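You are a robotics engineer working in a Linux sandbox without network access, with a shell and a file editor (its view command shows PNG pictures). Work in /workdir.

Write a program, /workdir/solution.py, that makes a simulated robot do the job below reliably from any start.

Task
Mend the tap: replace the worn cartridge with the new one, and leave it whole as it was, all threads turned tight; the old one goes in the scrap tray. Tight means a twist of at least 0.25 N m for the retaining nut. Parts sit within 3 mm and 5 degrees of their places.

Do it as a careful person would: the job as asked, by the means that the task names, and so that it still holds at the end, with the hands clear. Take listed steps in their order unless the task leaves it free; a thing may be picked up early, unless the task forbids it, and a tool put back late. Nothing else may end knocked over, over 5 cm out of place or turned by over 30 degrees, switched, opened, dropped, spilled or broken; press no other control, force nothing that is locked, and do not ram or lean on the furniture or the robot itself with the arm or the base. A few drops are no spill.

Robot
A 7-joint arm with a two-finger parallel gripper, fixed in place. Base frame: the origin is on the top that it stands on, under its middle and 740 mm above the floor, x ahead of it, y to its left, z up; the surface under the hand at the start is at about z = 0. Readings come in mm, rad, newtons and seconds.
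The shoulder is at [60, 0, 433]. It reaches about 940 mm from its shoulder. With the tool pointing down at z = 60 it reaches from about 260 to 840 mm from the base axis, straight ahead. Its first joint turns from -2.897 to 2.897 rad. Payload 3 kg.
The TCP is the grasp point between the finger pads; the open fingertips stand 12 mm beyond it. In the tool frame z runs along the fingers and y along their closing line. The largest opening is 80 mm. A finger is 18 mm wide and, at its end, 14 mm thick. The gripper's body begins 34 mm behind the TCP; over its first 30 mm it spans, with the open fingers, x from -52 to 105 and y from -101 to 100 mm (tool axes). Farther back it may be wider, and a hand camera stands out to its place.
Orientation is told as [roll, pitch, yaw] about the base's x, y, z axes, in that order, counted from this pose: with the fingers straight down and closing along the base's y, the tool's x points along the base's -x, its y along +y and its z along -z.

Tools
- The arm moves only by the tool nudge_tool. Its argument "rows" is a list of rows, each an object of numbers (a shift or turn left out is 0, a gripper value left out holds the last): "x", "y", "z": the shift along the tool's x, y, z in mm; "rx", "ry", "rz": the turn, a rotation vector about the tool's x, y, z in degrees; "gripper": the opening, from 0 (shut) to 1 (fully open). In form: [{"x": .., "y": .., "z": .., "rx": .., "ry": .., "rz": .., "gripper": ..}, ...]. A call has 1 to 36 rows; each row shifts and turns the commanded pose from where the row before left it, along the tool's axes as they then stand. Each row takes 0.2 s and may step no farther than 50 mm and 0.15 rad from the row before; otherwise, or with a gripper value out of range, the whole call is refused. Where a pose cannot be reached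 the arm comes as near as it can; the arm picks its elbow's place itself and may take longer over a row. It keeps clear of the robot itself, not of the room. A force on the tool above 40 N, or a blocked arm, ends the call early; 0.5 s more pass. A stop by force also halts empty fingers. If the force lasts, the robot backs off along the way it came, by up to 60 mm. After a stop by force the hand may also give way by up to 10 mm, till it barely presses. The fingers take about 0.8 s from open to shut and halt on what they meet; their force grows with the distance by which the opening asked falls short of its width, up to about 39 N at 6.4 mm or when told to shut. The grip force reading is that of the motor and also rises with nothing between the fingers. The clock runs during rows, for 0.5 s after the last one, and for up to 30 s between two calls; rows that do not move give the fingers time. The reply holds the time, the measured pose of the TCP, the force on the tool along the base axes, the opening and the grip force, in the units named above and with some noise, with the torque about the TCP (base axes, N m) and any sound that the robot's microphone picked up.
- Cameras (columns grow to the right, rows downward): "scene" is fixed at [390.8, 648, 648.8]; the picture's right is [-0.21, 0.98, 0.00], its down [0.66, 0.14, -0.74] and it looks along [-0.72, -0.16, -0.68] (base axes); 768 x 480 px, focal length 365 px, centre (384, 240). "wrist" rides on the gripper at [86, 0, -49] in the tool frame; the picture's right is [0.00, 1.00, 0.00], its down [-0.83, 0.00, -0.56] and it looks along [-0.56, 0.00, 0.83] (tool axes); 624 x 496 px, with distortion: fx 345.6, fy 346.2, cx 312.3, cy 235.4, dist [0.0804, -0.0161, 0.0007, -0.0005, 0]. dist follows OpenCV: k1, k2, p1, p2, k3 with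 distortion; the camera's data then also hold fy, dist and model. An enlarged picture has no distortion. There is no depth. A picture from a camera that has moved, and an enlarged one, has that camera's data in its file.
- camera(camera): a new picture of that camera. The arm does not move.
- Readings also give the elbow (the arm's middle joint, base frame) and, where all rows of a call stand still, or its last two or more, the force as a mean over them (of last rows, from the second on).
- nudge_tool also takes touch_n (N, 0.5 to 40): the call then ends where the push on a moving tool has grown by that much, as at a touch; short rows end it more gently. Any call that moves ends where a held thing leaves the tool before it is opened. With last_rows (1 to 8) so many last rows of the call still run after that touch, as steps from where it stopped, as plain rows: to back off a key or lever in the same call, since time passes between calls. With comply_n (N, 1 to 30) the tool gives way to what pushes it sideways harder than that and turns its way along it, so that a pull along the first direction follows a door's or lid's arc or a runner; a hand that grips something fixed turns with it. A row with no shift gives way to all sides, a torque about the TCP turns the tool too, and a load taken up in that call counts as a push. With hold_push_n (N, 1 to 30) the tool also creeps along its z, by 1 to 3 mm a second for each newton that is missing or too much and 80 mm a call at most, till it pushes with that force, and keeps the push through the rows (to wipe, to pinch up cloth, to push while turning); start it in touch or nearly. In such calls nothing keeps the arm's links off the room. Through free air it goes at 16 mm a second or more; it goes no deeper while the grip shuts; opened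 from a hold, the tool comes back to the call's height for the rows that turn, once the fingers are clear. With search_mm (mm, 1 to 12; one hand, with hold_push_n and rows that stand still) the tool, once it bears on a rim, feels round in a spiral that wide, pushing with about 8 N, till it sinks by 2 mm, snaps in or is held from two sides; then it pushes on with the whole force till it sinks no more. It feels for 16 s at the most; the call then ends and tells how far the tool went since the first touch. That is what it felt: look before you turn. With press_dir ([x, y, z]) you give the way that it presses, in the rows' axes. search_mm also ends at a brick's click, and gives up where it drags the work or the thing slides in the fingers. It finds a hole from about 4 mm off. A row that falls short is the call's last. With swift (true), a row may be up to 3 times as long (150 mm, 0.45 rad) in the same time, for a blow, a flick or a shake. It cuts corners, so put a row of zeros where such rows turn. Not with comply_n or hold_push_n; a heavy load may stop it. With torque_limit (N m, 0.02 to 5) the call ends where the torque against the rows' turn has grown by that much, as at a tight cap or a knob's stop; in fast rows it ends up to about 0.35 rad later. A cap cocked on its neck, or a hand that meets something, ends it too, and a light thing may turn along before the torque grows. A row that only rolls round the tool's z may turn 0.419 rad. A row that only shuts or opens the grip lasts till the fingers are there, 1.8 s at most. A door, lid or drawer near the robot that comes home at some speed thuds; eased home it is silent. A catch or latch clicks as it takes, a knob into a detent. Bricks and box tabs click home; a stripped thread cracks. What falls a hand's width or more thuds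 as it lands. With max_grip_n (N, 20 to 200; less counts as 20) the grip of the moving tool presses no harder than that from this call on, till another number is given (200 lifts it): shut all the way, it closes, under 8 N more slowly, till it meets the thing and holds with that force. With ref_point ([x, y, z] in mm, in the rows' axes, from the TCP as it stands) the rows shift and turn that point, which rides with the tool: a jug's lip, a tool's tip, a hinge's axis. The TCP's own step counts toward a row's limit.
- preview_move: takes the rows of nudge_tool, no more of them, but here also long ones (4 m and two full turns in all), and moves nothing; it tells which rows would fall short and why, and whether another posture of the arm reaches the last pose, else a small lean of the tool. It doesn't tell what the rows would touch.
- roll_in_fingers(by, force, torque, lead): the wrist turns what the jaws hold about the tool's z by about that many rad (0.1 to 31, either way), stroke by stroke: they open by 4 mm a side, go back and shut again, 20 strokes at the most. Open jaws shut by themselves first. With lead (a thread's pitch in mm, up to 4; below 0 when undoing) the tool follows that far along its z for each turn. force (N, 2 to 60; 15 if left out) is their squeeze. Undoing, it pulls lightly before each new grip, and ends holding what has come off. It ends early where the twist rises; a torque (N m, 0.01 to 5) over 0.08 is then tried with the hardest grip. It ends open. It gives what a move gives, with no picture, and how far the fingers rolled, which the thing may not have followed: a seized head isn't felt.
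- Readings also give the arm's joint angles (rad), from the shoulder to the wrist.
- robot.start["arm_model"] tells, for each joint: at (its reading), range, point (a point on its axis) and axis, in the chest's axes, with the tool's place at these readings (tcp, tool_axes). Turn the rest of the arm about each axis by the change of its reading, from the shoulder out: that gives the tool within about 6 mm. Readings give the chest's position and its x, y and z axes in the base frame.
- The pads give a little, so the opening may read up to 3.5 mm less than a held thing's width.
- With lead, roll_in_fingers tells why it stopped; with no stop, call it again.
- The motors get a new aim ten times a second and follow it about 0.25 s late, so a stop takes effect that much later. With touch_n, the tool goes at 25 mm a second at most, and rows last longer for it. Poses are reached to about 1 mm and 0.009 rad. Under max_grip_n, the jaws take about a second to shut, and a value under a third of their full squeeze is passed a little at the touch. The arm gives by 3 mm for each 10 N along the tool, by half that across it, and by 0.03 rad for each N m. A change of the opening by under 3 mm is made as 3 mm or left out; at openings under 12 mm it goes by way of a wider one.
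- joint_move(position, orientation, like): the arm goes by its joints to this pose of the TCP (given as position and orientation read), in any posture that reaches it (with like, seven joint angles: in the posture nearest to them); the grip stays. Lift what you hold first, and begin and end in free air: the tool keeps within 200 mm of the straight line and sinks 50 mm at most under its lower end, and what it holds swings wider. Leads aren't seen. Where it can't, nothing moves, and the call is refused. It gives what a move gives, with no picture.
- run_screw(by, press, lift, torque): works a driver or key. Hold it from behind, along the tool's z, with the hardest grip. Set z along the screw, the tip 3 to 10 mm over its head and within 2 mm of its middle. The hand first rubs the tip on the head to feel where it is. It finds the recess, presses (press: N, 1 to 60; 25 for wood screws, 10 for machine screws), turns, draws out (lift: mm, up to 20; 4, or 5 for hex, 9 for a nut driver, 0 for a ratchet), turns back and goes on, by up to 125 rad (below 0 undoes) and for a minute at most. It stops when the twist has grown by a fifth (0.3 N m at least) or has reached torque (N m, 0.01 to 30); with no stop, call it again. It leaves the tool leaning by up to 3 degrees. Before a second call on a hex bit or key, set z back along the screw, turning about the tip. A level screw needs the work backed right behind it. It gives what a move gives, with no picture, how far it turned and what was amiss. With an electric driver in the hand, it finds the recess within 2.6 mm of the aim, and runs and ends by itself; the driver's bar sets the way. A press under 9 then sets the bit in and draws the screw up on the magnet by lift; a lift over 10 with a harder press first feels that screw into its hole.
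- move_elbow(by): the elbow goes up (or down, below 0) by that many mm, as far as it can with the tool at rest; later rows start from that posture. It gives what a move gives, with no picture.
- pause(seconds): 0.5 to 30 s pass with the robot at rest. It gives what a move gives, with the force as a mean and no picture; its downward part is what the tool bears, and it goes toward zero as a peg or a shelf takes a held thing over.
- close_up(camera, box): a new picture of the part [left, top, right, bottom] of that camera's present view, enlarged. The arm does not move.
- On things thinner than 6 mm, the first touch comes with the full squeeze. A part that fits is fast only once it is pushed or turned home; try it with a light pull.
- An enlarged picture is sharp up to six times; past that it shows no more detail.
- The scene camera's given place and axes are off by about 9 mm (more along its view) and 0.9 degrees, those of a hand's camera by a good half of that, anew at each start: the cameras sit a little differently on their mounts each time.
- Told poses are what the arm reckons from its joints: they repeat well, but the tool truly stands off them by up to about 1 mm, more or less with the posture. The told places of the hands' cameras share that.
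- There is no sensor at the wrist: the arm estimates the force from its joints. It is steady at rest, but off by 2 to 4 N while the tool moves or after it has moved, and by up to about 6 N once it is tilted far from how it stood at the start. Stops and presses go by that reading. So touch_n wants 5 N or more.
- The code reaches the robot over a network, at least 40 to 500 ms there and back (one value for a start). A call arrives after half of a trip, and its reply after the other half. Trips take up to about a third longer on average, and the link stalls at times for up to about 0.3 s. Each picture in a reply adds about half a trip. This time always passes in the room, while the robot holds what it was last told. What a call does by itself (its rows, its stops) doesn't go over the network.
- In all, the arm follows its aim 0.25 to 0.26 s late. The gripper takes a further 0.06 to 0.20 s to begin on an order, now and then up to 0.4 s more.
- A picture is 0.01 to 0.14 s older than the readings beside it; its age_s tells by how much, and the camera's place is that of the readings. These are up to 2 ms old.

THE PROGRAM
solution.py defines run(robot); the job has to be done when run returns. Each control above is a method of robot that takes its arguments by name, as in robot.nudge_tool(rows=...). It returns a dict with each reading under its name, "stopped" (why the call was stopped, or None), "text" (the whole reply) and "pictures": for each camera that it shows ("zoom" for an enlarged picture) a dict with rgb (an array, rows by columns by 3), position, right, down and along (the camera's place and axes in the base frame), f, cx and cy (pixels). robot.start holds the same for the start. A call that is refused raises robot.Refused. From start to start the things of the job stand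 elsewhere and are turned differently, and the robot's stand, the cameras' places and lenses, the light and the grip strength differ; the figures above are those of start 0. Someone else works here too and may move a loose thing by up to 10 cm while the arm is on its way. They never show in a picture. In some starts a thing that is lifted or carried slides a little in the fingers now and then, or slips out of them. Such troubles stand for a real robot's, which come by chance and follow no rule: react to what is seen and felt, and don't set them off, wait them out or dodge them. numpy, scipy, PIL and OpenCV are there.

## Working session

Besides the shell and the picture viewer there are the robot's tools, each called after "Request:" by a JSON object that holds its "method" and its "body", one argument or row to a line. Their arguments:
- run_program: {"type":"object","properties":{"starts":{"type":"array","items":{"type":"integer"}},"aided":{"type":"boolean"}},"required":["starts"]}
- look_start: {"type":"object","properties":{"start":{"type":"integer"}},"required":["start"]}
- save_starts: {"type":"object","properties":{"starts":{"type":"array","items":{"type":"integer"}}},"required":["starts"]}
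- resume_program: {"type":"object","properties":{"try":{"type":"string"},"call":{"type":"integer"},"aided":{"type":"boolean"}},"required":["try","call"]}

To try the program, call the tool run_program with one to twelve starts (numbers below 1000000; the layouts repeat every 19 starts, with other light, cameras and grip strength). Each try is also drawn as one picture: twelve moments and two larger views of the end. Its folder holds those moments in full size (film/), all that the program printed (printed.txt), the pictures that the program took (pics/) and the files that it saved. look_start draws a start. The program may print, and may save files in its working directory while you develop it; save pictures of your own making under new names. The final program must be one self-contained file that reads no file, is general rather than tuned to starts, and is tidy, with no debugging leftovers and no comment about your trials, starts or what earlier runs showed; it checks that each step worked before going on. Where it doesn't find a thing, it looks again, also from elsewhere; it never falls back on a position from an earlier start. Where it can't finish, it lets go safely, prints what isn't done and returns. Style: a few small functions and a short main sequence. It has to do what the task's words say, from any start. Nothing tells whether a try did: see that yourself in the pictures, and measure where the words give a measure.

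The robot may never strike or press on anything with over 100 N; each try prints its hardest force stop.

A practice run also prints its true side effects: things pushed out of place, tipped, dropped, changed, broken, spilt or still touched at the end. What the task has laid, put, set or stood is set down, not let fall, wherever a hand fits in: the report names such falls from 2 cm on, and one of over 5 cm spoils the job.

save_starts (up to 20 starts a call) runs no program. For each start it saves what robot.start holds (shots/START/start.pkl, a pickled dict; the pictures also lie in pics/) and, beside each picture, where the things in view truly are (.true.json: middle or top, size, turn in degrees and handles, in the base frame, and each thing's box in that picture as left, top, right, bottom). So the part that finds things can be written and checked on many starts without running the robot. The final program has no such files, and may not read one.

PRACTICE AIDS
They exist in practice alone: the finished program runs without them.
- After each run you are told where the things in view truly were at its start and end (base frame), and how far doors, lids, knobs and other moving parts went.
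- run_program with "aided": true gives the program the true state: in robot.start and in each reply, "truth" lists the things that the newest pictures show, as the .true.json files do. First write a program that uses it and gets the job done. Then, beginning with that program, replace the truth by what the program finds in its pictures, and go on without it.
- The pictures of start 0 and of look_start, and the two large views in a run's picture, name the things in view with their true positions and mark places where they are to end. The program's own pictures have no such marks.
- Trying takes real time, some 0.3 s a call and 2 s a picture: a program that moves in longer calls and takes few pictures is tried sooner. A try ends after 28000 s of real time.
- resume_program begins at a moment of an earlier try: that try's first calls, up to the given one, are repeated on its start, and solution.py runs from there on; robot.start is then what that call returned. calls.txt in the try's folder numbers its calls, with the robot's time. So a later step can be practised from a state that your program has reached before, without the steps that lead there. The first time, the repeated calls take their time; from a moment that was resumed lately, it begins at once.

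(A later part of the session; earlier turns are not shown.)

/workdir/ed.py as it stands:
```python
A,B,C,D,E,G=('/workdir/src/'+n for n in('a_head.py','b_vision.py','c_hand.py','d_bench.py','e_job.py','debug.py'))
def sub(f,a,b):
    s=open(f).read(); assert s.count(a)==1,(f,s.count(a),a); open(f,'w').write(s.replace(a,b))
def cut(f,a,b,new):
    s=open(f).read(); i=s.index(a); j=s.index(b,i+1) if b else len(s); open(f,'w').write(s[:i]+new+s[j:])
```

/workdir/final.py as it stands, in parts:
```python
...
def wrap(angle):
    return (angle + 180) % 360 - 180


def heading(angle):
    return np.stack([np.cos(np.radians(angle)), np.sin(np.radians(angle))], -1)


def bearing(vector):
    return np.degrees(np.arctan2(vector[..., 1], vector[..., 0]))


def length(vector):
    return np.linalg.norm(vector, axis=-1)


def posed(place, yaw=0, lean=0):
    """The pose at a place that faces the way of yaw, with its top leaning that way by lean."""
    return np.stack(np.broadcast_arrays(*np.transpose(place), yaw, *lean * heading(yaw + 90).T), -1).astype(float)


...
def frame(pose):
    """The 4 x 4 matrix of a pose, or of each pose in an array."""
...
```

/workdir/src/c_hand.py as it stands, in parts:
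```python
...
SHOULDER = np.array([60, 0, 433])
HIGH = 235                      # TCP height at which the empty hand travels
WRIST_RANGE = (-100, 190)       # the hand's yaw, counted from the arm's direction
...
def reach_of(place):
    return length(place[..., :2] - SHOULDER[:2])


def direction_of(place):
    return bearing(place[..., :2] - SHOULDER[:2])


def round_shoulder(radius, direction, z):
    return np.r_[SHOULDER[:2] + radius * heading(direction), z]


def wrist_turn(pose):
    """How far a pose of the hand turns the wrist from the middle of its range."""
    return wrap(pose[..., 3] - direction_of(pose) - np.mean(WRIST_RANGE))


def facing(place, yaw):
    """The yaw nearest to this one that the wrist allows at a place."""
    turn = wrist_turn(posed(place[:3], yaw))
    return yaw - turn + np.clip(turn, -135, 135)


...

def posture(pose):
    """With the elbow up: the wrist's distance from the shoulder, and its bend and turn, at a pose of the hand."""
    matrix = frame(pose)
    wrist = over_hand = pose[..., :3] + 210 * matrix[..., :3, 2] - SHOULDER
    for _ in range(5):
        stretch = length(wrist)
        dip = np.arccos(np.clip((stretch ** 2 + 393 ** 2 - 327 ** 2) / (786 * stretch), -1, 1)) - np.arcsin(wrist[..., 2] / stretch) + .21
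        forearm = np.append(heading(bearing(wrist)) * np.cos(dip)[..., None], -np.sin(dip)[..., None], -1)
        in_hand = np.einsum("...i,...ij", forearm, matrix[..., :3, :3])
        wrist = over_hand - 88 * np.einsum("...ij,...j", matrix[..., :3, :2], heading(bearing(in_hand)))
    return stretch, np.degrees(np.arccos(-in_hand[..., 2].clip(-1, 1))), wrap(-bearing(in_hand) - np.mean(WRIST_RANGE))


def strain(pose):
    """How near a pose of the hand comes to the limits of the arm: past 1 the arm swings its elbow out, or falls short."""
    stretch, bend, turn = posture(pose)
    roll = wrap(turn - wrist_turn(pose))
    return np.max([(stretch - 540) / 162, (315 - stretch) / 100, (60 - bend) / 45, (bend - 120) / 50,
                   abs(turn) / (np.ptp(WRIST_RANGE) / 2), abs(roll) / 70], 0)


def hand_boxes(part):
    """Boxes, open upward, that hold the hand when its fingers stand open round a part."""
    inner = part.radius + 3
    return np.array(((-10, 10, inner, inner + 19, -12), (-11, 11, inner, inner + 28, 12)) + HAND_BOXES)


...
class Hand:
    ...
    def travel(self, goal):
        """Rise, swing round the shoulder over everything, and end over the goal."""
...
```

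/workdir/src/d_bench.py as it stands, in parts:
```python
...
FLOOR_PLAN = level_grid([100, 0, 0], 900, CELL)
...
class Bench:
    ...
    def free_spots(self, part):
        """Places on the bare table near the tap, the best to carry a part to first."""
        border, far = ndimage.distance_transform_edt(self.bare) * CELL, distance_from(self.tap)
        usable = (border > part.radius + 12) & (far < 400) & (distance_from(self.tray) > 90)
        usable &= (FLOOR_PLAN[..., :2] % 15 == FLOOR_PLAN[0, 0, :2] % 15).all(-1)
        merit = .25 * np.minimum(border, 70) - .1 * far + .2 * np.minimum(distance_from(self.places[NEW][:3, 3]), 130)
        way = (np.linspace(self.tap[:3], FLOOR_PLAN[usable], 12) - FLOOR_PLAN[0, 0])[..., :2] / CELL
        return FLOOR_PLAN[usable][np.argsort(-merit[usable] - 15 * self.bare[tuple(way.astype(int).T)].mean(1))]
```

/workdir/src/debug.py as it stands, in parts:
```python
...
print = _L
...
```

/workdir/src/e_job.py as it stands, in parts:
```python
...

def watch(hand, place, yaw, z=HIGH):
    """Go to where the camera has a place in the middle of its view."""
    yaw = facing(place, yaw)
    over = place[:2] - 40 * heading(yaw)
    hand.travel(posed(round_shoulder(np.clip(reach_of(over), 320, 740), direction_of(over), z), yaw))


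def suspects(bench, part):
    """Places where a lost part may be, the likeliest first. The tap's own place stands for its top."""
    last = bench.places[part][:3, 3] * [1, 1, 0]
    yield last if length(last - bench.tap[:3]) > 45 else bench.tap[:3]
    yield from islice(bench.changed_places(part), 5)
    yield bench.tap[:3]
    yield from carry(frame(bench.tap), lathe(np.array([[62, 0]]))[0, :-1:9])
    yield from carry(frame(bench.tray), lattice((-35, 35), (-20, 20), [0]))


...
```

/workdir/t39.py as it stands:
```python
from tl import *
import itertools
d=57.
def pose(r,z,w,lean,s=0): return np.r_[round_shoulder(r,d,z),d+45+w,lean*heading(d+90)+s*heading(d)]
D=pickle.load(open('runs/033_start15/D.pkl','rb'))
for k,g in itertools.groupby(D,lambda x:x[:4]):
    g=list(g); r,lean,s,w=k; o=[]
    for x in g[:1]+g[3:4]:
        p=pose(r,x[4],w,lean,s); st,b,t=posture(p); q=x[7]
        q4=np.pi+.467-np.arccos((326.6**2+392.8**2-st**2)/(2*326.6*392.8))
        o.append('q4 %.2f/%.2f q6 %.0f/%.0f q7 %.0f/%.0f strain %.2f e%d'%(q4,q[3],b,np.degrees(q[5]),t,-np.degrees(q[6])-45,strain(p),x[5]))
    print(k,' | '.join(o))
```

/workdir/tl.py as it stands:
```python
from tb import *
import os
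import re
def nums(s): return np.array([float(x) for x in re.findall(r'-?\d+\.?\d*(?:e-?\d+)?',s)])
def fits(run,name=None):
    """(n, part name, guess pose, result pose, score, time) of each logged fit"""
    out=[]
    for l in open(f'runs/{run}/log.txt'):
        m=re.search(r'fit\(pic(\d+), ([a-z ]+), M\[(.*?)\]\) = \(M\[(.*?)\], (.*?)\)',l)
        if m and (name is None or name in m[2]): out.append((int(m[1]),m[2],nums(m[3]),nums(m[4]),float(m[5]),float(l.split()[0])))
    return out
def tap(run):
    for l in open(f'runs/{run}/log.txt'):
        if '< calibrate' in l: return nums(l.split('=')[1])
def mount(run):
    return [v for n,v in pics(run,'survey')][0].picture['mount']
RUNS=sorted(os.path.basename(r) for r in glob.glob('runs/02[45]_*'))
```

```bash
cd /workdir && export OMP_NUM_THREADS=1 && python3 - <<'EOF'
from ed import *
cut(C,'def posture(pose):','def hand_boxes','''def posture(pose):
    """With the elbow up: the wrist's distance from the shoulder, its roll and its bend at a pose of the hand."""
    axes = (frame(pose) @ frame(posed([0, 0, 0], direction_of(pose) - pose[..., 3])))[..., :3, :3]
    roll = np.zeros(pose.shape[:-1])
    for _ in range(5):
        wrist = pose[..., :3] - SHOULDER + 210 * axes[..., 2] - 88 * np.einsum("...ij,...j", axes[..., :2], heading(roll))
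        stretch = length(wrist)
        fold = np.arccos(np.minimum((stretch ** 2 + 393 ** 2 - 327 ** 2) / (2 * 393 * stretch), 1))
        rise = np.arcsin(wrist[..., 2] / stretch) - fold - .21
        forearm = np.append(heading(bearing(wrist)) * np.cos(rise)[..., None], np.sin(rise)[..., None], -1)
        ahead, aside, up = np.einsum("...i,...ij->j...", forearm, axes)
        roll = np.degrees(np.arctan2(aside, np.maximum(ahead, .15)))
    return stretch, roll, np.sign(ahead) * np.degrees(np.arccos(np.clip(-up, -1, 1)))


def strain(pose):
    """How near a pose of the hand comes to the limits of the arm: past 1 the arm swings its elbow out, or falls short."""
    stretch, roll, bend = posture(pose)
    return np.max([(stretch - 540) / 162, (315 - stretch) / 100, (10 - bend) / 41, (bend - 120) / 50, abs(roll) / 80,
                   abs(wrist_turn(pose) - roll) / (np.ptp(WRIST_RANGE) / 2)], 0)


''')
EOF
sed -i 's/st,b,t=posture(p)/st,ro,b=posture(p); t=wrist_turn(p)-ro/' t39.py; python3 t39.py | awk 'NR%3==0 || NR>17'; python3 - <<'EOF'
from tl import *
d=20.
def pose(r,z,w,lean,s=0): return np.r_[round_shoulder(r,d,z),d+45+w,lean*heading(d+90)+s*heading(d)]
for z in (13,45,130,223):
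    print(z,[ (r,[l for l in range(-60,70,5) if strain(pose(r,z,0,l))<=1][:1]) for r in (160,200,240,270,290,305,320,350,400,450,550)])
print([(r,[l for l in range(-60,70,5) if max(strain(pose(r,z,0,l)) for z in (13,235))<=1][-1:]) for r in (650,700,740,760,780,800,850,880)])
EOF
cat t27.py | head -30
```

```text
(312, 0, 0, 120) q4 3.00/2.99 q6 25/25 q7 120/108 strain 0.91 e-41 | q4 2.93/2.88 q6 -4/-3 q7 120/147 strain 0.83 e18
(330, 0, 0, 120) q4 2.95/2.94 q6 25/25 q7 120/114 strain 0.83 e-23 | q4 2.88/2.86 q6 -2/-1 q7 120/136 strain 0.83 e14
(360, 0, 0, 120) q4 2.85/2.85 q6 25/25 q7 120/115 strain 0.83 e-17 | q4 2.79/2.77 q6 2/2 q7 120/139 strain 0.83 e23
(280, 10, 0, 120) q4 2.98/2.98 q6 38/38 q7 120/112 strain 0.84 e-39 | q4 2.93/2.91 q6 9/10 q7 120/136 strain 0.83 e31
(245, 20, 0, 120) q4 2.97/2.97 q6 49/49 q7 120/110 strain 0.83 e-52 | q4 2.92/2.91 q6 21/22 q7 120/133 strain 0.83 e41
(205, 30, 0, 120) q4 2.97/2.97 q6 59/59 q7 120/113 strain 0.83 e-40 | q4 2.92/2.93 q6 31/33 q7 120/128 strain 0.83 e30
(330, 0, 25, -120) q4 2.86/2.86 q6 38/37 q7 -76/-76 strain 0.55 e-4 | q4 2.72/2.71 q6 26/26 q7 -49/-47 strain 0.88 e-11
(330, 0, 25, 0) q4 2.86/2.87 q6 38/37 q7 44/43 strain 0.55 e-11 | q4 2.72/2.71 q6 26/27 q7 71/74 strain 0.88 e0
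(330, 0, 25, 120) q4 2.86/2.87 q6 38/36 q7 164/161 strain 1.13 e-19 | q4 2.72/2.83 q6 26/9 q7 191/139 strain 1.31 e-169
(400, -25, 0, 120) q4 2.97/2.85 q6 -14/-19 q7 120/68 strain 0.83 e43 | q4 2.82/2.86 q6 -37/-33 q7 120/120 strain 1.16 e1
(280, 15, 30, -120) q4 2.84/2.84 q6 54/56 q7 -82/-79 strain 0.57 e19 | q4 2.75/2.77 q6 37/32 q7 -65/-72 strain 0.69 e-73
(280, 15, 30, 0) q4 2.84/2.84 q6 54/56 q7 38/40 strain 0.47 e11 | q4 2.75/2.77 q6 37/33 q7 55/50 strain 0.69 e-61
(280, 15, 30, 120) q4 2.84/2.84 q6 54/55 q7 158/159 strain 1.09 e5 | q4 2.75/2.79 q6 37/28 q7 175/160 strain 1.21 e-108
13 [(160, [-60]), (200, [-60]), (240, [5]), (270, [0]), (290, [0]), (305, [-5]), (320, [-5]), (350, [-10]), (400, [-10]), (450, [-15]), (550, [-25])]
45 [(160, [-60]), (200, [-60]), (240, [0]), (270, [0]), (290, [-5]), (305, [-5]), (320, [-5]), (350, [-10]), (400, [-15]), (450, [-20]), (550, [-25])]
130 [(160, [-60]), (200, [-60]), (240, [15]), (270, [5]), (290, [0]), (305, [-5]), (320, [-15]), (350, [-15]), (400, [-20]), (450, [-25]), (550, [-30])]
223 [(160, [40]), (200, [30]), (240, [20]), (270, [10]), (290, [5]), (305, [0]), (320, [0]), (350, [-10]), (400, [-30]), (450, [-30]), (550, [-40])]
[(650, [25]), (700, [15]), (740, [5]), (760, [-5]), (780, [-10]), (800, [-20]), (850, []), (880, [])]
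from t26 import *
R=RUNS+sorted(os.path.basename(r) for r in glob.glob('runs/026*'))
def nominal(run):
    b=bench_of(run); out=[]; t0=time.time()
    for part in (LEVER,DOME,RING,NUT):
        yaw=facing(b.tap,b.tap[3]+180) if part is LEVER else direction_of(b.tap)+45
        b.hand.held=np.linalg.inv(frame(posed([*b.tap[:2],part.seat+part.grip],yaw)))@b.home(part)
        spot,yaw=choose_spot(b,part,b.free_spots(part)); b.places[part]=frame(bringing(part,b.hand.held,spot,yaw))@b.hand.held
        out.append('%d/%d'%(length(spot-b.tap[:3]),wrist_turn(posed(spot,yaw))))
    b.hand.held=along(-WORN.grip); spot,yaw=choose_spot(b,WORN,carry(frame(b.tray), lattice((0, -25, 25), (0, -10, 10), [TRAY_FLOOR])))
    b.places[WORN]=frame(posed(spot)); out.append('tray r%d lean%d'%(reach_of(spot),0))
    for part in (NEW,NUT,RING,DOME,LEVER):
        g=choose_grip(b,part); h=np.linalg.inv(frame(g))@b.places[part]
        out.append('%s %d t%d f%d'%(part.name[-4:],fits_for_tap(b,part,h),tilt(h),bearing(-h[:2,0])*part.keyed)+(' r%d'%reach_of(g) if part is NEW else '')); b.places[part]=b.home(part)
    return run[4:]+' '+' | '.join(out)+' %.0fs'%(time.time()-t0)
def safe(run):
    try: return nominal(run)
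    except Trouble as e: return run+' '+str(e)
if __name__=='__main__':
    from multiprocessing import Pool
    with Pool(2) as p: print('\n'.join(p.map(safe,R,1)))
```

```bash
cd /workdir && export OMP_NUM_THREADS=1 && python3 - <<'EOF'
from ed import *
sub(C,"    return stretch, roll, np.sign(ahead)","    return stretch * (abs(wrap(bearing(wrist) - direction_of(pose))) < 60), roll, np.sign(ahead)")
cut(E,'def watch','def suspects','''def watch(hand, place, yaw, z=HIGH):
    """Go to where the camera has a place in the middle of its view; the hand leans toward one that is very near or far."""
    yaw = facing(place, yaw)
    over = place[:2] - 40 * heading(yaw)
    radius, direction = np.clip(reach_of(over), 340, 730), direction_of(over)
    pose = posed(round_shoulder(radius, direction, z), direction, np.degrees(np.arctan2(radius - reach_of(over), z)))
    hand.travel(np.r_[pose[:3], yaw, pose[4:]])


''')
sub(D,"        way = (np.linspace","        merit += .12 * np.minimum(reach_of(FLOOR_PLAN), 440)\n        way = (np.linspace")
EOF
cat t26.py; timeout 570 python3 t27.py
```

```text
from tl import *
import sys
class H:
    def can_reach(s,p): return True
def bench_of(run):
    b=Bench.__new__(Bench); b.hand=H(); b.tap=tap(run); b.surveys={}; b.bare=np.zeros(FLOOR_PLAN.shape[:2],bool); b.tried=[]
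    vs=[v for n,v in pics(run,'survey')]
    for i in range(0,len(vs),4):
        sys.modules['tb'].look_round=lambda h,d: vs[i:i+4]; b.survey(i)
    b.trs=b.trays(vs); c=b.cartridges(vs); b.tray=b.trs[0] if b.trs else np.zeros(6); b.places={p:b.home(p) for p in PARTS}; b.places[NEW]=frame(posed([*c[0],0])); b.lost={NEW}; b.vs=vs
    return b
if __name__=='__main__':
  ims=[]
  for run in RUNS+sorted(os.path.basename(r) for r in glob.glob('runs/026*')):
    b=bench_of(run); T=[t for v in b.vs for t in v.picture['truth'] if 'tray' in t['name']][0]; c=T.get('top',T.get('centre'))
    one=[b.trays([v]) for v in b.vs]
    print(run[4:],len(b.trs),(b.tray[:2]-c[:2]).round(),round(wrap(2*(b.tray[3]-T['yaw']))/2),[((o[0][:2]-c[:2]).round().tolist(),round(wrap(2*(o[0][3]-T['yaw']))/2)) for o in one if o])
    if len(ims)<8:
        P=b.obstacles(None,b.tap+[*(-60*heading(b.tap[3])),0,0,0,0]); im=np.dstack([b.bare*np.uint8(90)]*3).copy()
        S,m=b.free_spots(NUT)
        for p,k in zip(S,m): im[tuple(((p-FLOOR_PLAN[0,0])[:2]/CELL).astype(int))]=(255,np.clip((k-m.max()+15)*17,0,255),0)
        for p in P: im[tuple(((p-FLOOR_PLAN[0,0])[:2]/CELL).astype(int))]=(0,min(255,int(p[2]*1.5)),255)
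        i,j=((b.tap[:2]-FLOOR_PLAN[0,0,:2])/CELL).astype(int); ims.append(cv2.resize(cv2.getRectSubPix(im,(160,160),(int(j),int(i))),None,fx=3,fy=3,interpolation=0))
  cv2.imwrite('tmp/a.png',np.vstack([np.hstack(ims[:4]),np.hstack(ims[4:])]))
start19 175/87 | 163/-7 | 209/7 | 140/48 | tray r727 lean0 | idge 1 t0 f0 r542 |  nut 1 t0 f0 | ring 1 t0 f0 | dome 1 t0 f0 | ever 1 t0 f0 9s
start21 169/33 | 173/15 | 175/61 | 237/11 | tray r536 lean0 | idge 1 t0 f-180 r627 |  nut 1 t0 f0 | ring 1 t0 f0 | dome 1 t0 f0 | ever 1 t0 f0 10s
start20 160/101 | 144/44 | 165/95 | 180/-91 | tray r610 lean0 | idge 1 t0 f0 r751 |  nut 1 t0 f0 | ring 1 t0 f0 | dome 1 t0 f0 | ever 1 t0 f0 10s
start22 154/80 | 159/-101 | 183/-33 | 178/-36 | tray r482 lean0 | idge 1 t0 f-9 r325 |  nut 1 t0 f0 | ring 1 t0 f0 | dome 1 t0 f0 | ever 1 t0 f0 8s
start23 166/102 | 163/-7 | 190/6 | 172/34 | tray r480 lean0 | idge 1 t0 f20 r617 |  nut 1 t0 f0 | ring 1 t0 f0 | dome 1 t0 f0 | ever 1 t0 f0 9s
start24 176/25 | 170/6 | 147/10 | 150/28 | tray r559 lean0 | idge 1 t0 f120 r649 |  nut 1 t0 f0 | ring 1 t0 f0 | dome 1 t0 f0 | ever 1 t0 f0 11s
start25 201/54 | 165/-15 | 163/46 | 283/-68 | tray r507 lean0 | idge 1 t0 f0 r462 |  nut 1 t0 f0 | ring 1 t0 f0 | dome 1 t0 f0 | ever 1 t0 f0 11s
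start27 176/42 | 181/-28 | 231/-48 | 263/106 | tray r496 lean0 | idge 1 t0 f50 r579 |  nut 1 t0 f0 | ring 1 t0 f0 | dome 1 t0 f0 | ever 1 t0 f0 9s
start29 161/-44 | 172/-12 | 171/37 | 298/13 | tray r579 lean0 | idge 1 t0 f-180 r512 |  nut 1 t0 f0 | ring 1 t0 f0 | dome 1 t0 f0 | ever 1 t0 f0 9s
start30 175/26 | 170/-11 | 211/-48 | 132/-17 | tray r592 lean0 | idge 1 t0 f0 r743 |  nut 1 t0 f0 | ring 1 t0 f0 | dome 1 t0 f0 | ever 1 t0 f0 11s
start31 159/108 | 158/-82 | 155/-5 | 184/-82 | tray r449 lean0 | idge 1 t0 f0 r642 |  nut 1 t0 f0 | ring 1 t0 f0 | dome 1 t0 f0 | ever 1 t0 f0 11s
start32 177/111 | 146/32 | 158/86 | 171/-1 | tray r612 lean0 | idge 1 t10 f-30 r794 |  nut 1 t0 f0 | ring 1 t0 f0 | dome 1 t0 f0 | ever 1 t0 f0 11s
start33 186/79 | 157/11 | 285/33 | 149/-39 | tray r533 lean0 | idge 1 t0 f0 r508 |  nut 1 t0 f0 | ring 1 t0 f0 | dome 1 t0 f0 | ever 1 t0 f0 12s
start34 126/32 | 160/-85 | 176/64 | 157/-97 | tray r461 lean0 | idge 1 t0 f-19 r360 |  nut 1 t0 f0 | ring 1 t0 f0 | dome 1 t0 f0 | ever 1 t0 f0 8s
start1 176/88 | 146/44 | 166/95 | 179/-91 | tray r608 lean0 | idge 1 t0 f0 r754 |  nut 1 t0 f0 | ring 1 t0 f0 | dome 1 t0 f0 | ever 1 t0 f0 10s
start10 160/-44 | 172/-12 | 170/37 | 305/27 | tray r581 lean0 | idge 1 t0 f-180 r514 |  nut 1 t0 f0 | ring 1 t0 f0 | dome 1 t0 f0 | ever 1 t0 f0 10s
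start12 158/108 | 162/24 | 155/-5 | 173/-96 | tray r449 lean0 | idge 1 t0 f0 r647 |  nut 1 t0 f0 | ring 1 t0 f0 | dome 1 t0 f0 | ever 1 t0 f0 10s
start14 185/79 | 149/-15 | 291/34 | 179/-100 | tray r534 lean0 | idge 1 t0 f0 r508 |  nut 1 t0 f0 | ring 1 t0 f0 | dome 1 t0 f0 | ever 1 t0 f0 12s
start15 136/48 | 161/-84 | 149/-72 | 157/-97 | tray r465 lean0 | idge 1 t0 f-19 r360 |  nut 1 t0 f0 | ring 1 t0 f0 | dome 1 t0 f0 | ever 1 t0 f0 8s
start17 180/18 | 182/-97 | 260/-71 | 143/-103 | tray r511 lean0 | idge 1 t0 f0 r523 |  nut 1 t0 f0 | ring 1 t0 f0 | dome 1 t0 f0 | ever 1 t0 f0 9s
start2 169/33 | 173/15 | 176/61 | 237/11 | tray r537 lean0 | idge 1 t0 f-180 r627 |  nut 1 t0 f0 | ring 1 t0 f0 | dome 1 t0 f0 | ever 1 t0 f0 9s
start4 167/99 | 165/3 | 172/34 | 232/-11 | tray r477 lean0 | idge 1 t0 f20 r617 |  nut 1 t0 f0 | ring 1 t0 f0 | dome 1 t0 f0 | ever 1 t0 f0 10s
start5 169/38 | 169/6 | 153/40 | 148/28 | tray r561 lean0 | idge 1 t0 f120 r653 |  nut 1 t0 f0 | ring 1 t0 f0 | dome 1 t0 f0 | ever 1 t0 f0 11s
start6 198/54 | 188/-26 | 263/7 | 144/64 | tray r509 lean0 | idge 1 t0 f0 r465 |  nut 1 t0 f0 | ring 1 t0 f0 | dome 1 t0 f0 | ever 1 t0 f0 12s
start7 180/71 | 175/-8 | 259/66 | 319/-25 | tray r485 lean0 | idge 1 t0 f0 r312 |  nut 1 t0 f0 | ring 1 t0 f0 | dome 1 t0 f0 | ever 1 t0 f0 11s
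start8 173/28 | 229/54 | 177/-87 | 166/-45 | tray r497 lean0 | idge 1 t0 f40 r580 |  nut 1 t0 f0 | ring 1 t0 f0 | dome 1 t0 f0 | ever 1 t0 f0 8s
```

```bash
cd /workdir; cat build.sh; wc -l src/*; ./build.sh final; wc -l solution.py
```

```text
#!/bin/sh
cat src/[a-e]_*.py > final.py
if [ "$1" = final ]; then cp final.py solution.py; else cat final.py src/debug.py > solution.py; fi
python3 -m py_compile solution.py && wc -l final.py
  148 src/a_head.py
  194 src/b_vision.py
  249 src/c_hand.py
  199 src/d_bench.py
   70 src/debug.py
  469 src/e_job.py
 1329 total
1259 final.py
1259 solution.py
```

```bash
cd /workdir; cat src/a_head.py src/c_hand.py
```

```text
"""Mend the mixer tap: strip it, swap the cartridge and build it up again.

Lengths are in mm and angles in degrees. A pose is (x, y, z, yaw, lean_x, lean_y) in the
base frame. A part's frame lies in the middle of its foot, z up, x toward its rib or handle.
The hand's frame lies in the TCP, z up the fingers, x the way that its camera looks.
"""
from contextlib import suppress
from dataclasses import dataclass, replace
from itertools import islice, product
from operator import itemgetter

import cv2
import numpy as np
from scipy import ndimage
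from scipy.optimize import least_squares
from scipy.spatial.transform import Rotation


@dataclass(eq=False)
class Part:
    name: str
    outline: tuple      # (radius, height) all round the section of its round body
    rims: tuple         # (radius, height) of the circles that show as edges
    grip: float         # height of the TCP over its foot when it is held upright
    entry: float        # height of its foot where it enters its close fit on the tap
    seat: float         # height of its foot when it is home
    proud: float = 0    # how far over that it rests until it is screwed or pressed down
    boxes: tuple = ()   # its square pieces: x from, to, half width, z from, to, rise along x
    dots: tuple = ()    # middles of its printed dots

    def __post_init__(self):
        outline = np.array(self.outline, float)
        section = np.vstack([np.linspace(a, b, int(np.hypot(*(b - a)) / 2.2) + 2)[:-1]
                             for a, b in zip(outline, np.roll(outline, -1, 0))] + [outline[0]])
        self.mesh = lathe(section)
        self.normals = np.cross(self.mesh[1:, 1:] - self.mesh[:-1, :-1], self.mesh[1:, :-1] - self.mesh[:-1, 1:])
        self.solid = cv2.erode(cv2.fillPoly(np.zeros((600, 300), np.uint8), [np.int32(outline * 10 + 3)], 1), np.ones((5, 5)))
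        lines = list(lathe(np.array(self.rims))) + [dot + lathe(np.array([[2.2, 0]]))[0, ::3] for dot in self.dots]
        for back, front, side, low, high, rise in self.boxes:
            corners = np.array(list(product((back, front), (-side, side), (low, high))))
            lines += [np.linspace(a, b, int((b - a).sum() / 2.2) + 3)[1:-1] @ [[1, 0, rise], [0, 1, 0], [0, 0, 1]]
                      for a, b in product(corners, corners) if (a != b).sum() == 1 and (a <= b).all()]
        self.lines = np.concatenate([[line[:-1], line[1:]] for line in lines], 1)
        self.body = self.mesh[::2, ::4].reshape(-1, 3)
        self.skin = np.vstack([self.body, self.lines[0, ::2]])
        (self.radius, self.height), self.keyed = outline.max(0), bool(self.boxes)

    def inside(self, points):
        x, y, z = np.moveaxis(points, -1, 0)
        solid = self.solid[np.clip(z * 10 + 3.5, 0, 599).astype(int), np.clip(np.hypot(x, y) * 10 + 3.5, 5, 299).astype(int)] > 0
        for back, front, side, low, high, rise in self.boxes:
            solid |= (x > back + .15) & (x < front - .15) & (abs(y) < side - .15) & (abs(z - rise * x - (low + high) / 2) < (high - low) / 2 - .15)
        return solid


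def lathe(section):
    """The circles of points that some (radius, height) sweep round the z axis."""
    angles = np.linspace(0, 2 * np.pi, 73)
    return np.stack(np.broadcast_arrays(section[:, :1] * np.cos(angles), section[:, :1] * np.sin(angles), section[:, 1:]), -1)


LEVER = Part("lever", ((0, 0), (21.6, 0), (22.25, .9), (22.25, 17.6), (21.9, 19), (21.2, 19.9), (13, 23.3), (0, 24.5)),
             ((21.6, 0), (22.25, .9)), grip=13, entry=163, seat=151, proud=1.5,
             boxes=((16, 81, 8.4, 16, 19.6, .125), (-5, 5, 5, 0, .1, 0)), dots=((0, -4, 25.1), (0, 4, 25.1)))
DOME = Part("dome", ((26.2, 0), (28, 0), (28, 33), (25.8, 40.4), (20.5, 44.9), (17.7, 44.9), (17.7, 43), (26.2, 33)),
            ((26.2, 0), (28.1, 0), (27.9, 33), (25.8, 40.4), (20.5, 44.9), (17.7, 44.9)), grip=28.5, entry=136, seat=104, proud=1.5)
RING = Part("limiter ring", ((13, 0), (15.75, 0), (16.35, .7), (16.35, 8.4), (15.75, 9.1), (13, 9.1)),
            ((13.05, 0), (16.2, .3), (15.75, 9.1), (13.05, 9)), grip=13.3, entry=145, seat=136)
NUT = Part("retaining nut", ((21.3, 0), (24.3, 0), (24.9, .8), (24.9, 27.4), (24.3, 28.2), (12.9, 28.2), (12.9, 24), (21.3, 24)),
           ((21.3, 0), (24.8, .8), (24.3, 28.2), (12.9, 28.2), (12.9, 24)), grip=25.5, entry=122, seat=108, proud=6)
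CARTRIDGE = dict(outline=((0, 0), (17.5, 0), (17.5, 39.5), (17.1, 40), (12.05, 40), (12.05, 53), (11.1, 54), (0, 54)),
                 rims=((17.4, .2), (17.5, 3.6), (17.45, 7.8), (17.1, 40), (12.1, 40), (12.05, 53), (11.1, 54)),
                 boxes=((-4.45, 4.45, 4.45, 54, 73.8, 0), (17.5, 20.2, 2.25, 1.2, 23.9, 0)), grip=40.3, entry=117, seat=92)
WORN, NEW = Part("worn cartridge", **CARTRIDGE), Part("new cartridge", **CARTRIDGE)
PARTS = (LEVER, DOME, RING, NUT, WORN, NEW)


class Trouble(Exception):
    """A step did not work."""


# ---------------------------------------------------------------- geometry

def wrap(angle):
    return (angle + 180) % 360 - 180


def heading(angle):
    return np.stack([np.cos(np.radians(angle)), np.sin(np.radians(angle))], -1)


def bearing(vector):
    return np.degrees(np.arctan2(vector[..., 1], vector[..., 0]))


def length(vector):
    return np.linalg.norm(vector, axis=-1)


def posed(place, yaw=0, lean=0):
    """The pose at a place that faces the way of yaw, with its top leaning that way by lean."""
    return np.stack(np.broadcast_arrays(*np.transpose(place), yaw, *lean * heading(yaw + 90).T), -1).astype(float)


def raised(pose, by):
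    return pose + [0, 0, by, 0, 0, 0]


def frame(pose):
    """The 4 x 4 matrix of a pose, or of each pose in an array."""
    pose = np.asarray(pose, float)
    lean = Rotation.from_rotvec(pose[..., [4, 5, 5]] * [1, 1, 0], degrees=True)
    yaw = Rotation.from_rotvec(pose[..., [3, 3, 3]] * [0, 0, 1], degrees=True)
    matrix = np.zeros(pose.shape[:-1] + (4, 4))
    matrix[..., :3, :3], matrix[..., :3, 3], matrix[..., 3, 3] = (lean * yaw).as_matrix(), pose[..., :3], 1
    return matrix


def tilt(matrix):
    return np.degrees(np.arccos(np.clip(matrix[..., 2, 2], -1, 1)))


def pose_of(matrix, near_yaw=0):
    """The pose of a 4 x 4 matrix (or of each), with its yaw counted within half a turn of near_yaw."""
    lean = np.cross([0, 0, 1], matrix[..., :3, 2]) / np.sinc(tilt(matrix) / 180)[..., None]
    yaw = near_yaw + wrap(bearing(Rotation.from_rotvec(-lean).apply(matrix[..., :3, 0])) - near_yaw)
    return np.concatenate([matrix[..., :3, 3], yaw[..., None], np.degrees(lean[..., :2])], -1)


def along(by):
    """The frame that lies so far along the z axis."""
    return frame(posed(np.multiply.outer(by, [0, 0, 1])))


def backed(pose, by):
    """A pose that is shifted along its own z axis."""
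    return np.concatenate([pose[..., :3] + by * frame(pose)[..., :3, 2], pose[..., 3:]], -1)


def carry(matrix, points):
    """Points of a frame, told in the axes that the frame is told in."""
    shift = matrix[..., None, :3, 3] if np.ndim(points) > 1 else matrix[:3, 3]
    return points @ np.swapaxes(matrix[..., :3, :3], -1, -2) + shift


def lattice(*spans):
    """All combinations of some values, one to a row."""
    return np.array(list(product(*spans)), float)


# ---------------------------------------------------------------- the arm

SHOULDER = np.array([60, 0, 433])
HIGH = 235                      # TCP height at which the empty hand travels
WRIST_RANGE = (-100, 190)       # the hand's yaw, counted from the arm's direction
TOOL_AXES = np.array([-1, 1, -1])
ROW_KEYS = ("x", "y", "z", "rx", "ry", "rz")
CAMERA_PLACE = np.array([-86, 0, 49])
CAMERA_AXES = np.array([[0, 1, 0], [.8261, 0, .5636], [.5636, 0, -.8261]])
HAND_BOXES = ((-24, 24, 0, 101, 34), (0, 44, 0, 45, 34), (-32, 58, 0, 45, 52), (-105, 0, 0, 14, 46),
              (-45, 58, 0, 101, 100), (-100, 100, 0, 100, 175))    # x from, to, half width from, to, z from


def reach_of(place):
    return length(place[..., :2] - SHOULDER[:2])


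def direction_of(place):
    return bearing(place[..., :2] - SHOULDER[:2])


def round_shoulder(radius, direction, z):
    return np.r_[SHOULDER[:2] + radius * heading(direction), z]


def wrist_turn(pose):
    """How far a pose of the hand turns the wrist from the middle of its range."""
    return wrap(pose[..., 3] - direction_of(pose) - np.mean(WRIST_RANGE))


def facing(place, yaw):
    """The yaw nearest to this one that the wrist allows at a place."""
    turn = wrist_turn(posed(place[:3], yaw))
    return yaw - turn + np.clip(turn, -135, 135)


def within_range(pose):
    """The same pose, with its yaw counted from the middle of the wrist's range."""
    return np.r_[pose[:3], direction_of(pose) + np.mean(WRIST_RANGE) + wrist_turn(pose), pose[4:]]


def posture(pose):
    """With the elbow up: the wrist's distance from the shoulder, its roll and its bend at a pose of the hand."""
    axes = (frame(pose) @ frame(posed([0, 0, 0], direction_of(pose) - pose[..., 3])))[..., :3, :3]
    roll = np.zeros(pose.shape[:-1])
    for _ in range(5):
        wrist = pose[..., :3] - SHOULDER + 210 * axes[..., 2] - 88 * np.einsum("...ij,...j", axes[..., :2], heading(roll))
        stretch = length(wrist)
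        fold = np.arccos(np.minimum((stretch ** 2 + 393 ** 2 - 327 ** 2) / (2 * 393 * stretch), 1))
        rise = np.arcsin(wrist[..., 2] / stretch) - fold - .21
        forearm = np.append(heading(bearing(wrist)) * np.cos(rise)[..., None], np.sin(rise)[..., None], -1)
        ahead, aside, up = np.einsum("...i,...ij->j...", forearm, axes)
        roll = np.degrees(np.arctan2(aside, np.maximum(ahead, .15)))
    return stretch * (abs(wrap(bearing(wrist) - direction_of(pose))) < 60), roll, np.sign(ahead) * np.degrees(np.arccos(np.clip(-up, -1, 1)))


def strain(pose):
    """How near a pose of the hand comes to the limits of the arm: past 1 the arm swings its elbow out, or falls short."""
    stretch, roll, bend = posture(pose)
    return np.max([(stretch - 540) / 162, (315 - stretch) / 100, (10 - bend) / 41, (bend - 120) / 50, abs(roll) / 80,
                   abs(wrist_turn(pose) - roll) / (np.ptp(WRIST_RANGE) / 2)], 0)


def hand_boxes(part):
    """Boxes, open upward, that hold the hand when its fingers stand open round a part."""
    inner = part.radius + 3
    return np.array(((-10, 10, inner, inner + 19, -12), (-11, 11, inner, inner + 28, 12)) + HAND_BOXES)


def room(points, frames, boxes):
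    """How far some points stay outside the hand's boxes, for each of its frames."""
    rooms = []
    for some in np.array_split(np.linalg.inv(frames), len(frames) // 100 + 1):
        x, y, z = np.float32(carry(some, points).T)
        rooms.append(np.min([np.max([back - x, x - front, inner - abs(y), abs(y) - outer, bottom - z], 0).min(0, initial=99)
                             for back, front, inner, outer, bottom in np.float32(boxes)], 0))
    return np.concatenate(rooms)


def lowest(frames, boxes):
    """The height that the ground may have under the fingertips, and under the hand's body with a margin."""
    corners = [lattice((back, front), (-outer, outer), [bottom - 5 * (bottom > 0)]) for back, front, _, outer, bottom in boxes]
    return carry(frames, np.vstack(corners))[..., 2].min(-1)


def ease(points, poses, boxes):
    """How well the hand gets to each of some poses, from above and then along its fingers; below 0 it does not."""
    ways = np.vstack([poses] + [raised(backed(poses, 60), by) for by in (0, 50, 140)])
    ways[:, 2] = np.minimum(ways[:, 2], HIGH + 40)
    near = points[length(points[:, :2] - poses[:, :2].mean(0)) < 300]
    spare = np.minimum(room(near, frame(ways), boxes) - 3, 80 * (1 - strain(ways)))
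    return spare.reshape(4, -1).min(0, initial=20)


def rows_along(path):
    """The rows that take the tool from each pose of a path to the next."""
    steps = np.linalg.inv(frame(path[:-1])) @ frame(path[1:])
    turns = Rotation.from_matrix(steps[:, :3, :3]).as_rotvec(degrees=True)
    return [dict(zip(ROW_KEYS, row)) for row in np.c_[steps[:, :3, 3] * TOOL_AXES, turns * TOOL_AXES].tolist()]


class Hand:
    """The arm, its gripper and its camera.

    pose and frame tell where the hand is, and aim where it has been sent to. load is the width
    of the part that it holds, held the part's frame in the hand, and high the height at which
    it travels. The pictures tell its place more truly than the readings do, so the readings are
    corrected by the offsets that the last pictures showed.
    """

    def __init__(self, robot):
        self.robot, self.mount, self.offsets = robot, np.zeros(6), [np.zeros(3)]
        self.load, self.held, self.high, self.heard = None, None, HIGH, ""
        self.read(robot.start)
        self.first, self.aim = self.take(robot.start["pictures"]["wrist"]), self.pose

    def read(self, reply):
        self.joints, self.gap, self.twist = reply["joint angles"], reply["finger_gap"], reply["torque"][2]
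        self.told = np.array(reply["position"])
        self.heard += str(reply.get("heard", ""))
        self.stand(Rotation.from_euler("xyz", reply["orientation"]).as_matrix(),
                   self.told + np.mean(self.offsets[-3:], 0))

    def stand(self, axes, place):
        self.frame = np.vstack([np.c_[axes, place], [0, 0, 0, 1]])
        self.pose = pose_of(self.frame, np.degrees(self.joints[0] + self.joints[2] - self.joints[6]))

    def take(self, picture):
        """Learn the hand's place from a picture; gives its view and the hand's frame."""
        axes = np.array([picture[axis] for axis in ("right", "down", "along")]).T @ CAMERA_AXES
        self.stand(axes, picture["position"] - axes @ CAMERA_PLACE)
        self.offsets.append(self.pose[:3] - self.told)
        return View(picture, self.mount), self.frame

    def look(self, point=None, half=0):
        """The camera's whole view, or an enlarged one of half mm to each side of a point."""
        view, then = self.first
        size = np.array(view.rgb.shape[1::-1])
        middle = reach = size / 2
        if point is not None:
            point = carry(then @ np.linalg.inv(self.frame), point)
            reach = np.clip(size * half * view.scale(point) / size[1], size / 20, size / 2)
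            middle = np.clip(view.remount(self.mount).project(point), reach, size - reach)
        box = np.r_[middle - reach, middle + reach].round().astype(int).tolist()
        return self.take(self.robot.close_up(camera="wrist", box=box)["pictures"]["zoom"])[0]

    def command(self, control, goal, **arguments):
        """Call a control that is to end at goal; tells why it was stopped, if it was."""
        try:
            reply = control(**arguments)
        except self.robot.Refused as refusal:
            raise Trouble(f"a move was refused: {refusal}")
        self.read(reply)
        astray = reply["stopped"] or length(self.pose - goal) > 5
        self.aim = self.pose.copy() if astray else goal + (self.pose - goal) / 3
        if self.load and (self.gap < self.load - 4 or "left the tool" in str(reply["stopped"])):
            raise Trouble("a part slipped out of the fingers")
        return reply["stopped"]

    def follow(self, path, **options):
        for first in range(0, len(path) - 1, 36):
            piece = path[first:first + 37]
            stopped = self.command(self.robot.nudge_tool, piece[-1], rows=rows_along(piece), **options)
            if stopped:
                return stopped
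        return None

    def steps_to(self, goal, step, turn=7.5):
        way = goal - self.aim
        return int(max(length(way[:3]) / step, length(way[3:]) / turn)) + 2

    def line(self, goal, step=35, **options):
        return self.follow(np.linspace(self.aim, goal, self.steps_to(goal, step)), **options)

    def rise(self, by, step=35, **options):
        return self.line(raised(self.aim, by), step, **options)

    def clear(self):
        """Go straight up to where the hand is clear of the work."""
        if self.aim[2] < self.high - 3 and self.rise(self.high - self.aim[2], 25):
            raise Trouble("the hand was stopped on its way up")

    def reach(self, goal, step=35):
        """Go to a pose in free air."""
        for _ in range(3):
            if self.line(goal, step):
                break
            if length(self.pose - goal) < 2.5:
                return
        raise Trouble("the arm did not get to a place")

    def arc(self, goal):
        """A path round the shoulder."""
        ends = [np.r_[reach_of(pose), direction_of(pose), pose[2:]] for pose in (self.aim, goal)]
        return np.array([np.r_[round_shoulder(*pose[:3]), pose[3:]] for pose in np.linspace(*ends, self.steps_to(goal, 33))])

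    def swing(self, goal):
        if self.follow(self.arc(goal)):
            raise Trouble("the arm was stopped on its way")
        if length(self.pose - goal) > 3:
            self.reach(goal)

    def can_reach(self, goal):
        """Whether the arm can swing over a goal and come down to it."""
        goal = within_range(goal)
        before = backed(goal, 60)
        arc = self.arc(np.r_[before[:2], max(HIGH, before[2]), before[3:]])
        with suppress(self.robot.Refused):
            return "would fall short" not in self.robot.preview_move(rows=rows_along([*arc[:-1:3], arc[-1], before, goal]))
        return False

    def travel(self, goal):
        """Rise, swing round the shoulder over everything, and end over the goal."""
        self.clear()
        if max(abs(self.joints[2]), abs(self.joints[4])) > 1.3 and tilt(self.frame) < 10:
            self.unwind()
        elif abs(self.joints[2]) > .5:
            self.command(self.robot.move_elbow, self.aim, by=150)
        self.swing(within_range(raised(goal, max(self.high - goal[2], 0))))

    def unwind(self):
        """Turn a twisted arm back, at a place where the upper arm stands upright."""
        direction = direction_of(self.pose)
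        goal = posed(round_shoulder(480, direction, 300), direction + 45)
        self.swing(goal)
        like = [np.radians(direction), 0, 0, self.joints[3], 0, self.joints[5], np.radians(-45)]
        self.command(self.robot.joint_move, goal, position=goal[:3].tolist(), like=np.array(like).tolist(),
                     orientation=[0, 0, float(np.radians(wrap(goal[3])))])

    def roll(self, angle, step=22, **options):
        """Turn about the upright fingers; a positive angle is counter-clockwise seen from above."""
        count = min(int(abs(angle) / step) + 1, 36)
        goal, rows = self.aim + [0, 0, 0, angle, 0, 0], [{"rz": float(-angle / count)}] * count
        return self.command(self.robot.nudge_tool, goal, rows=rows, **options)

    def fingers(self, gap):
        self.command(self.robot.nudge_tool, self.aim, rows=[{"gripper": float(min(gap / 80, 1))}, {"x": 0}])

    def shut(self, part):
        self.fingers(0)
        if abs(self.gap + 1 - 2 * part.radius) > 3:
            raise Trouble(f"the fingers missed the {part.name}")
        self.load = self.gap

    def release(self, by=16):
        self.load, self.high = None, HIGH
        self.fingers(self.gap + by)
```

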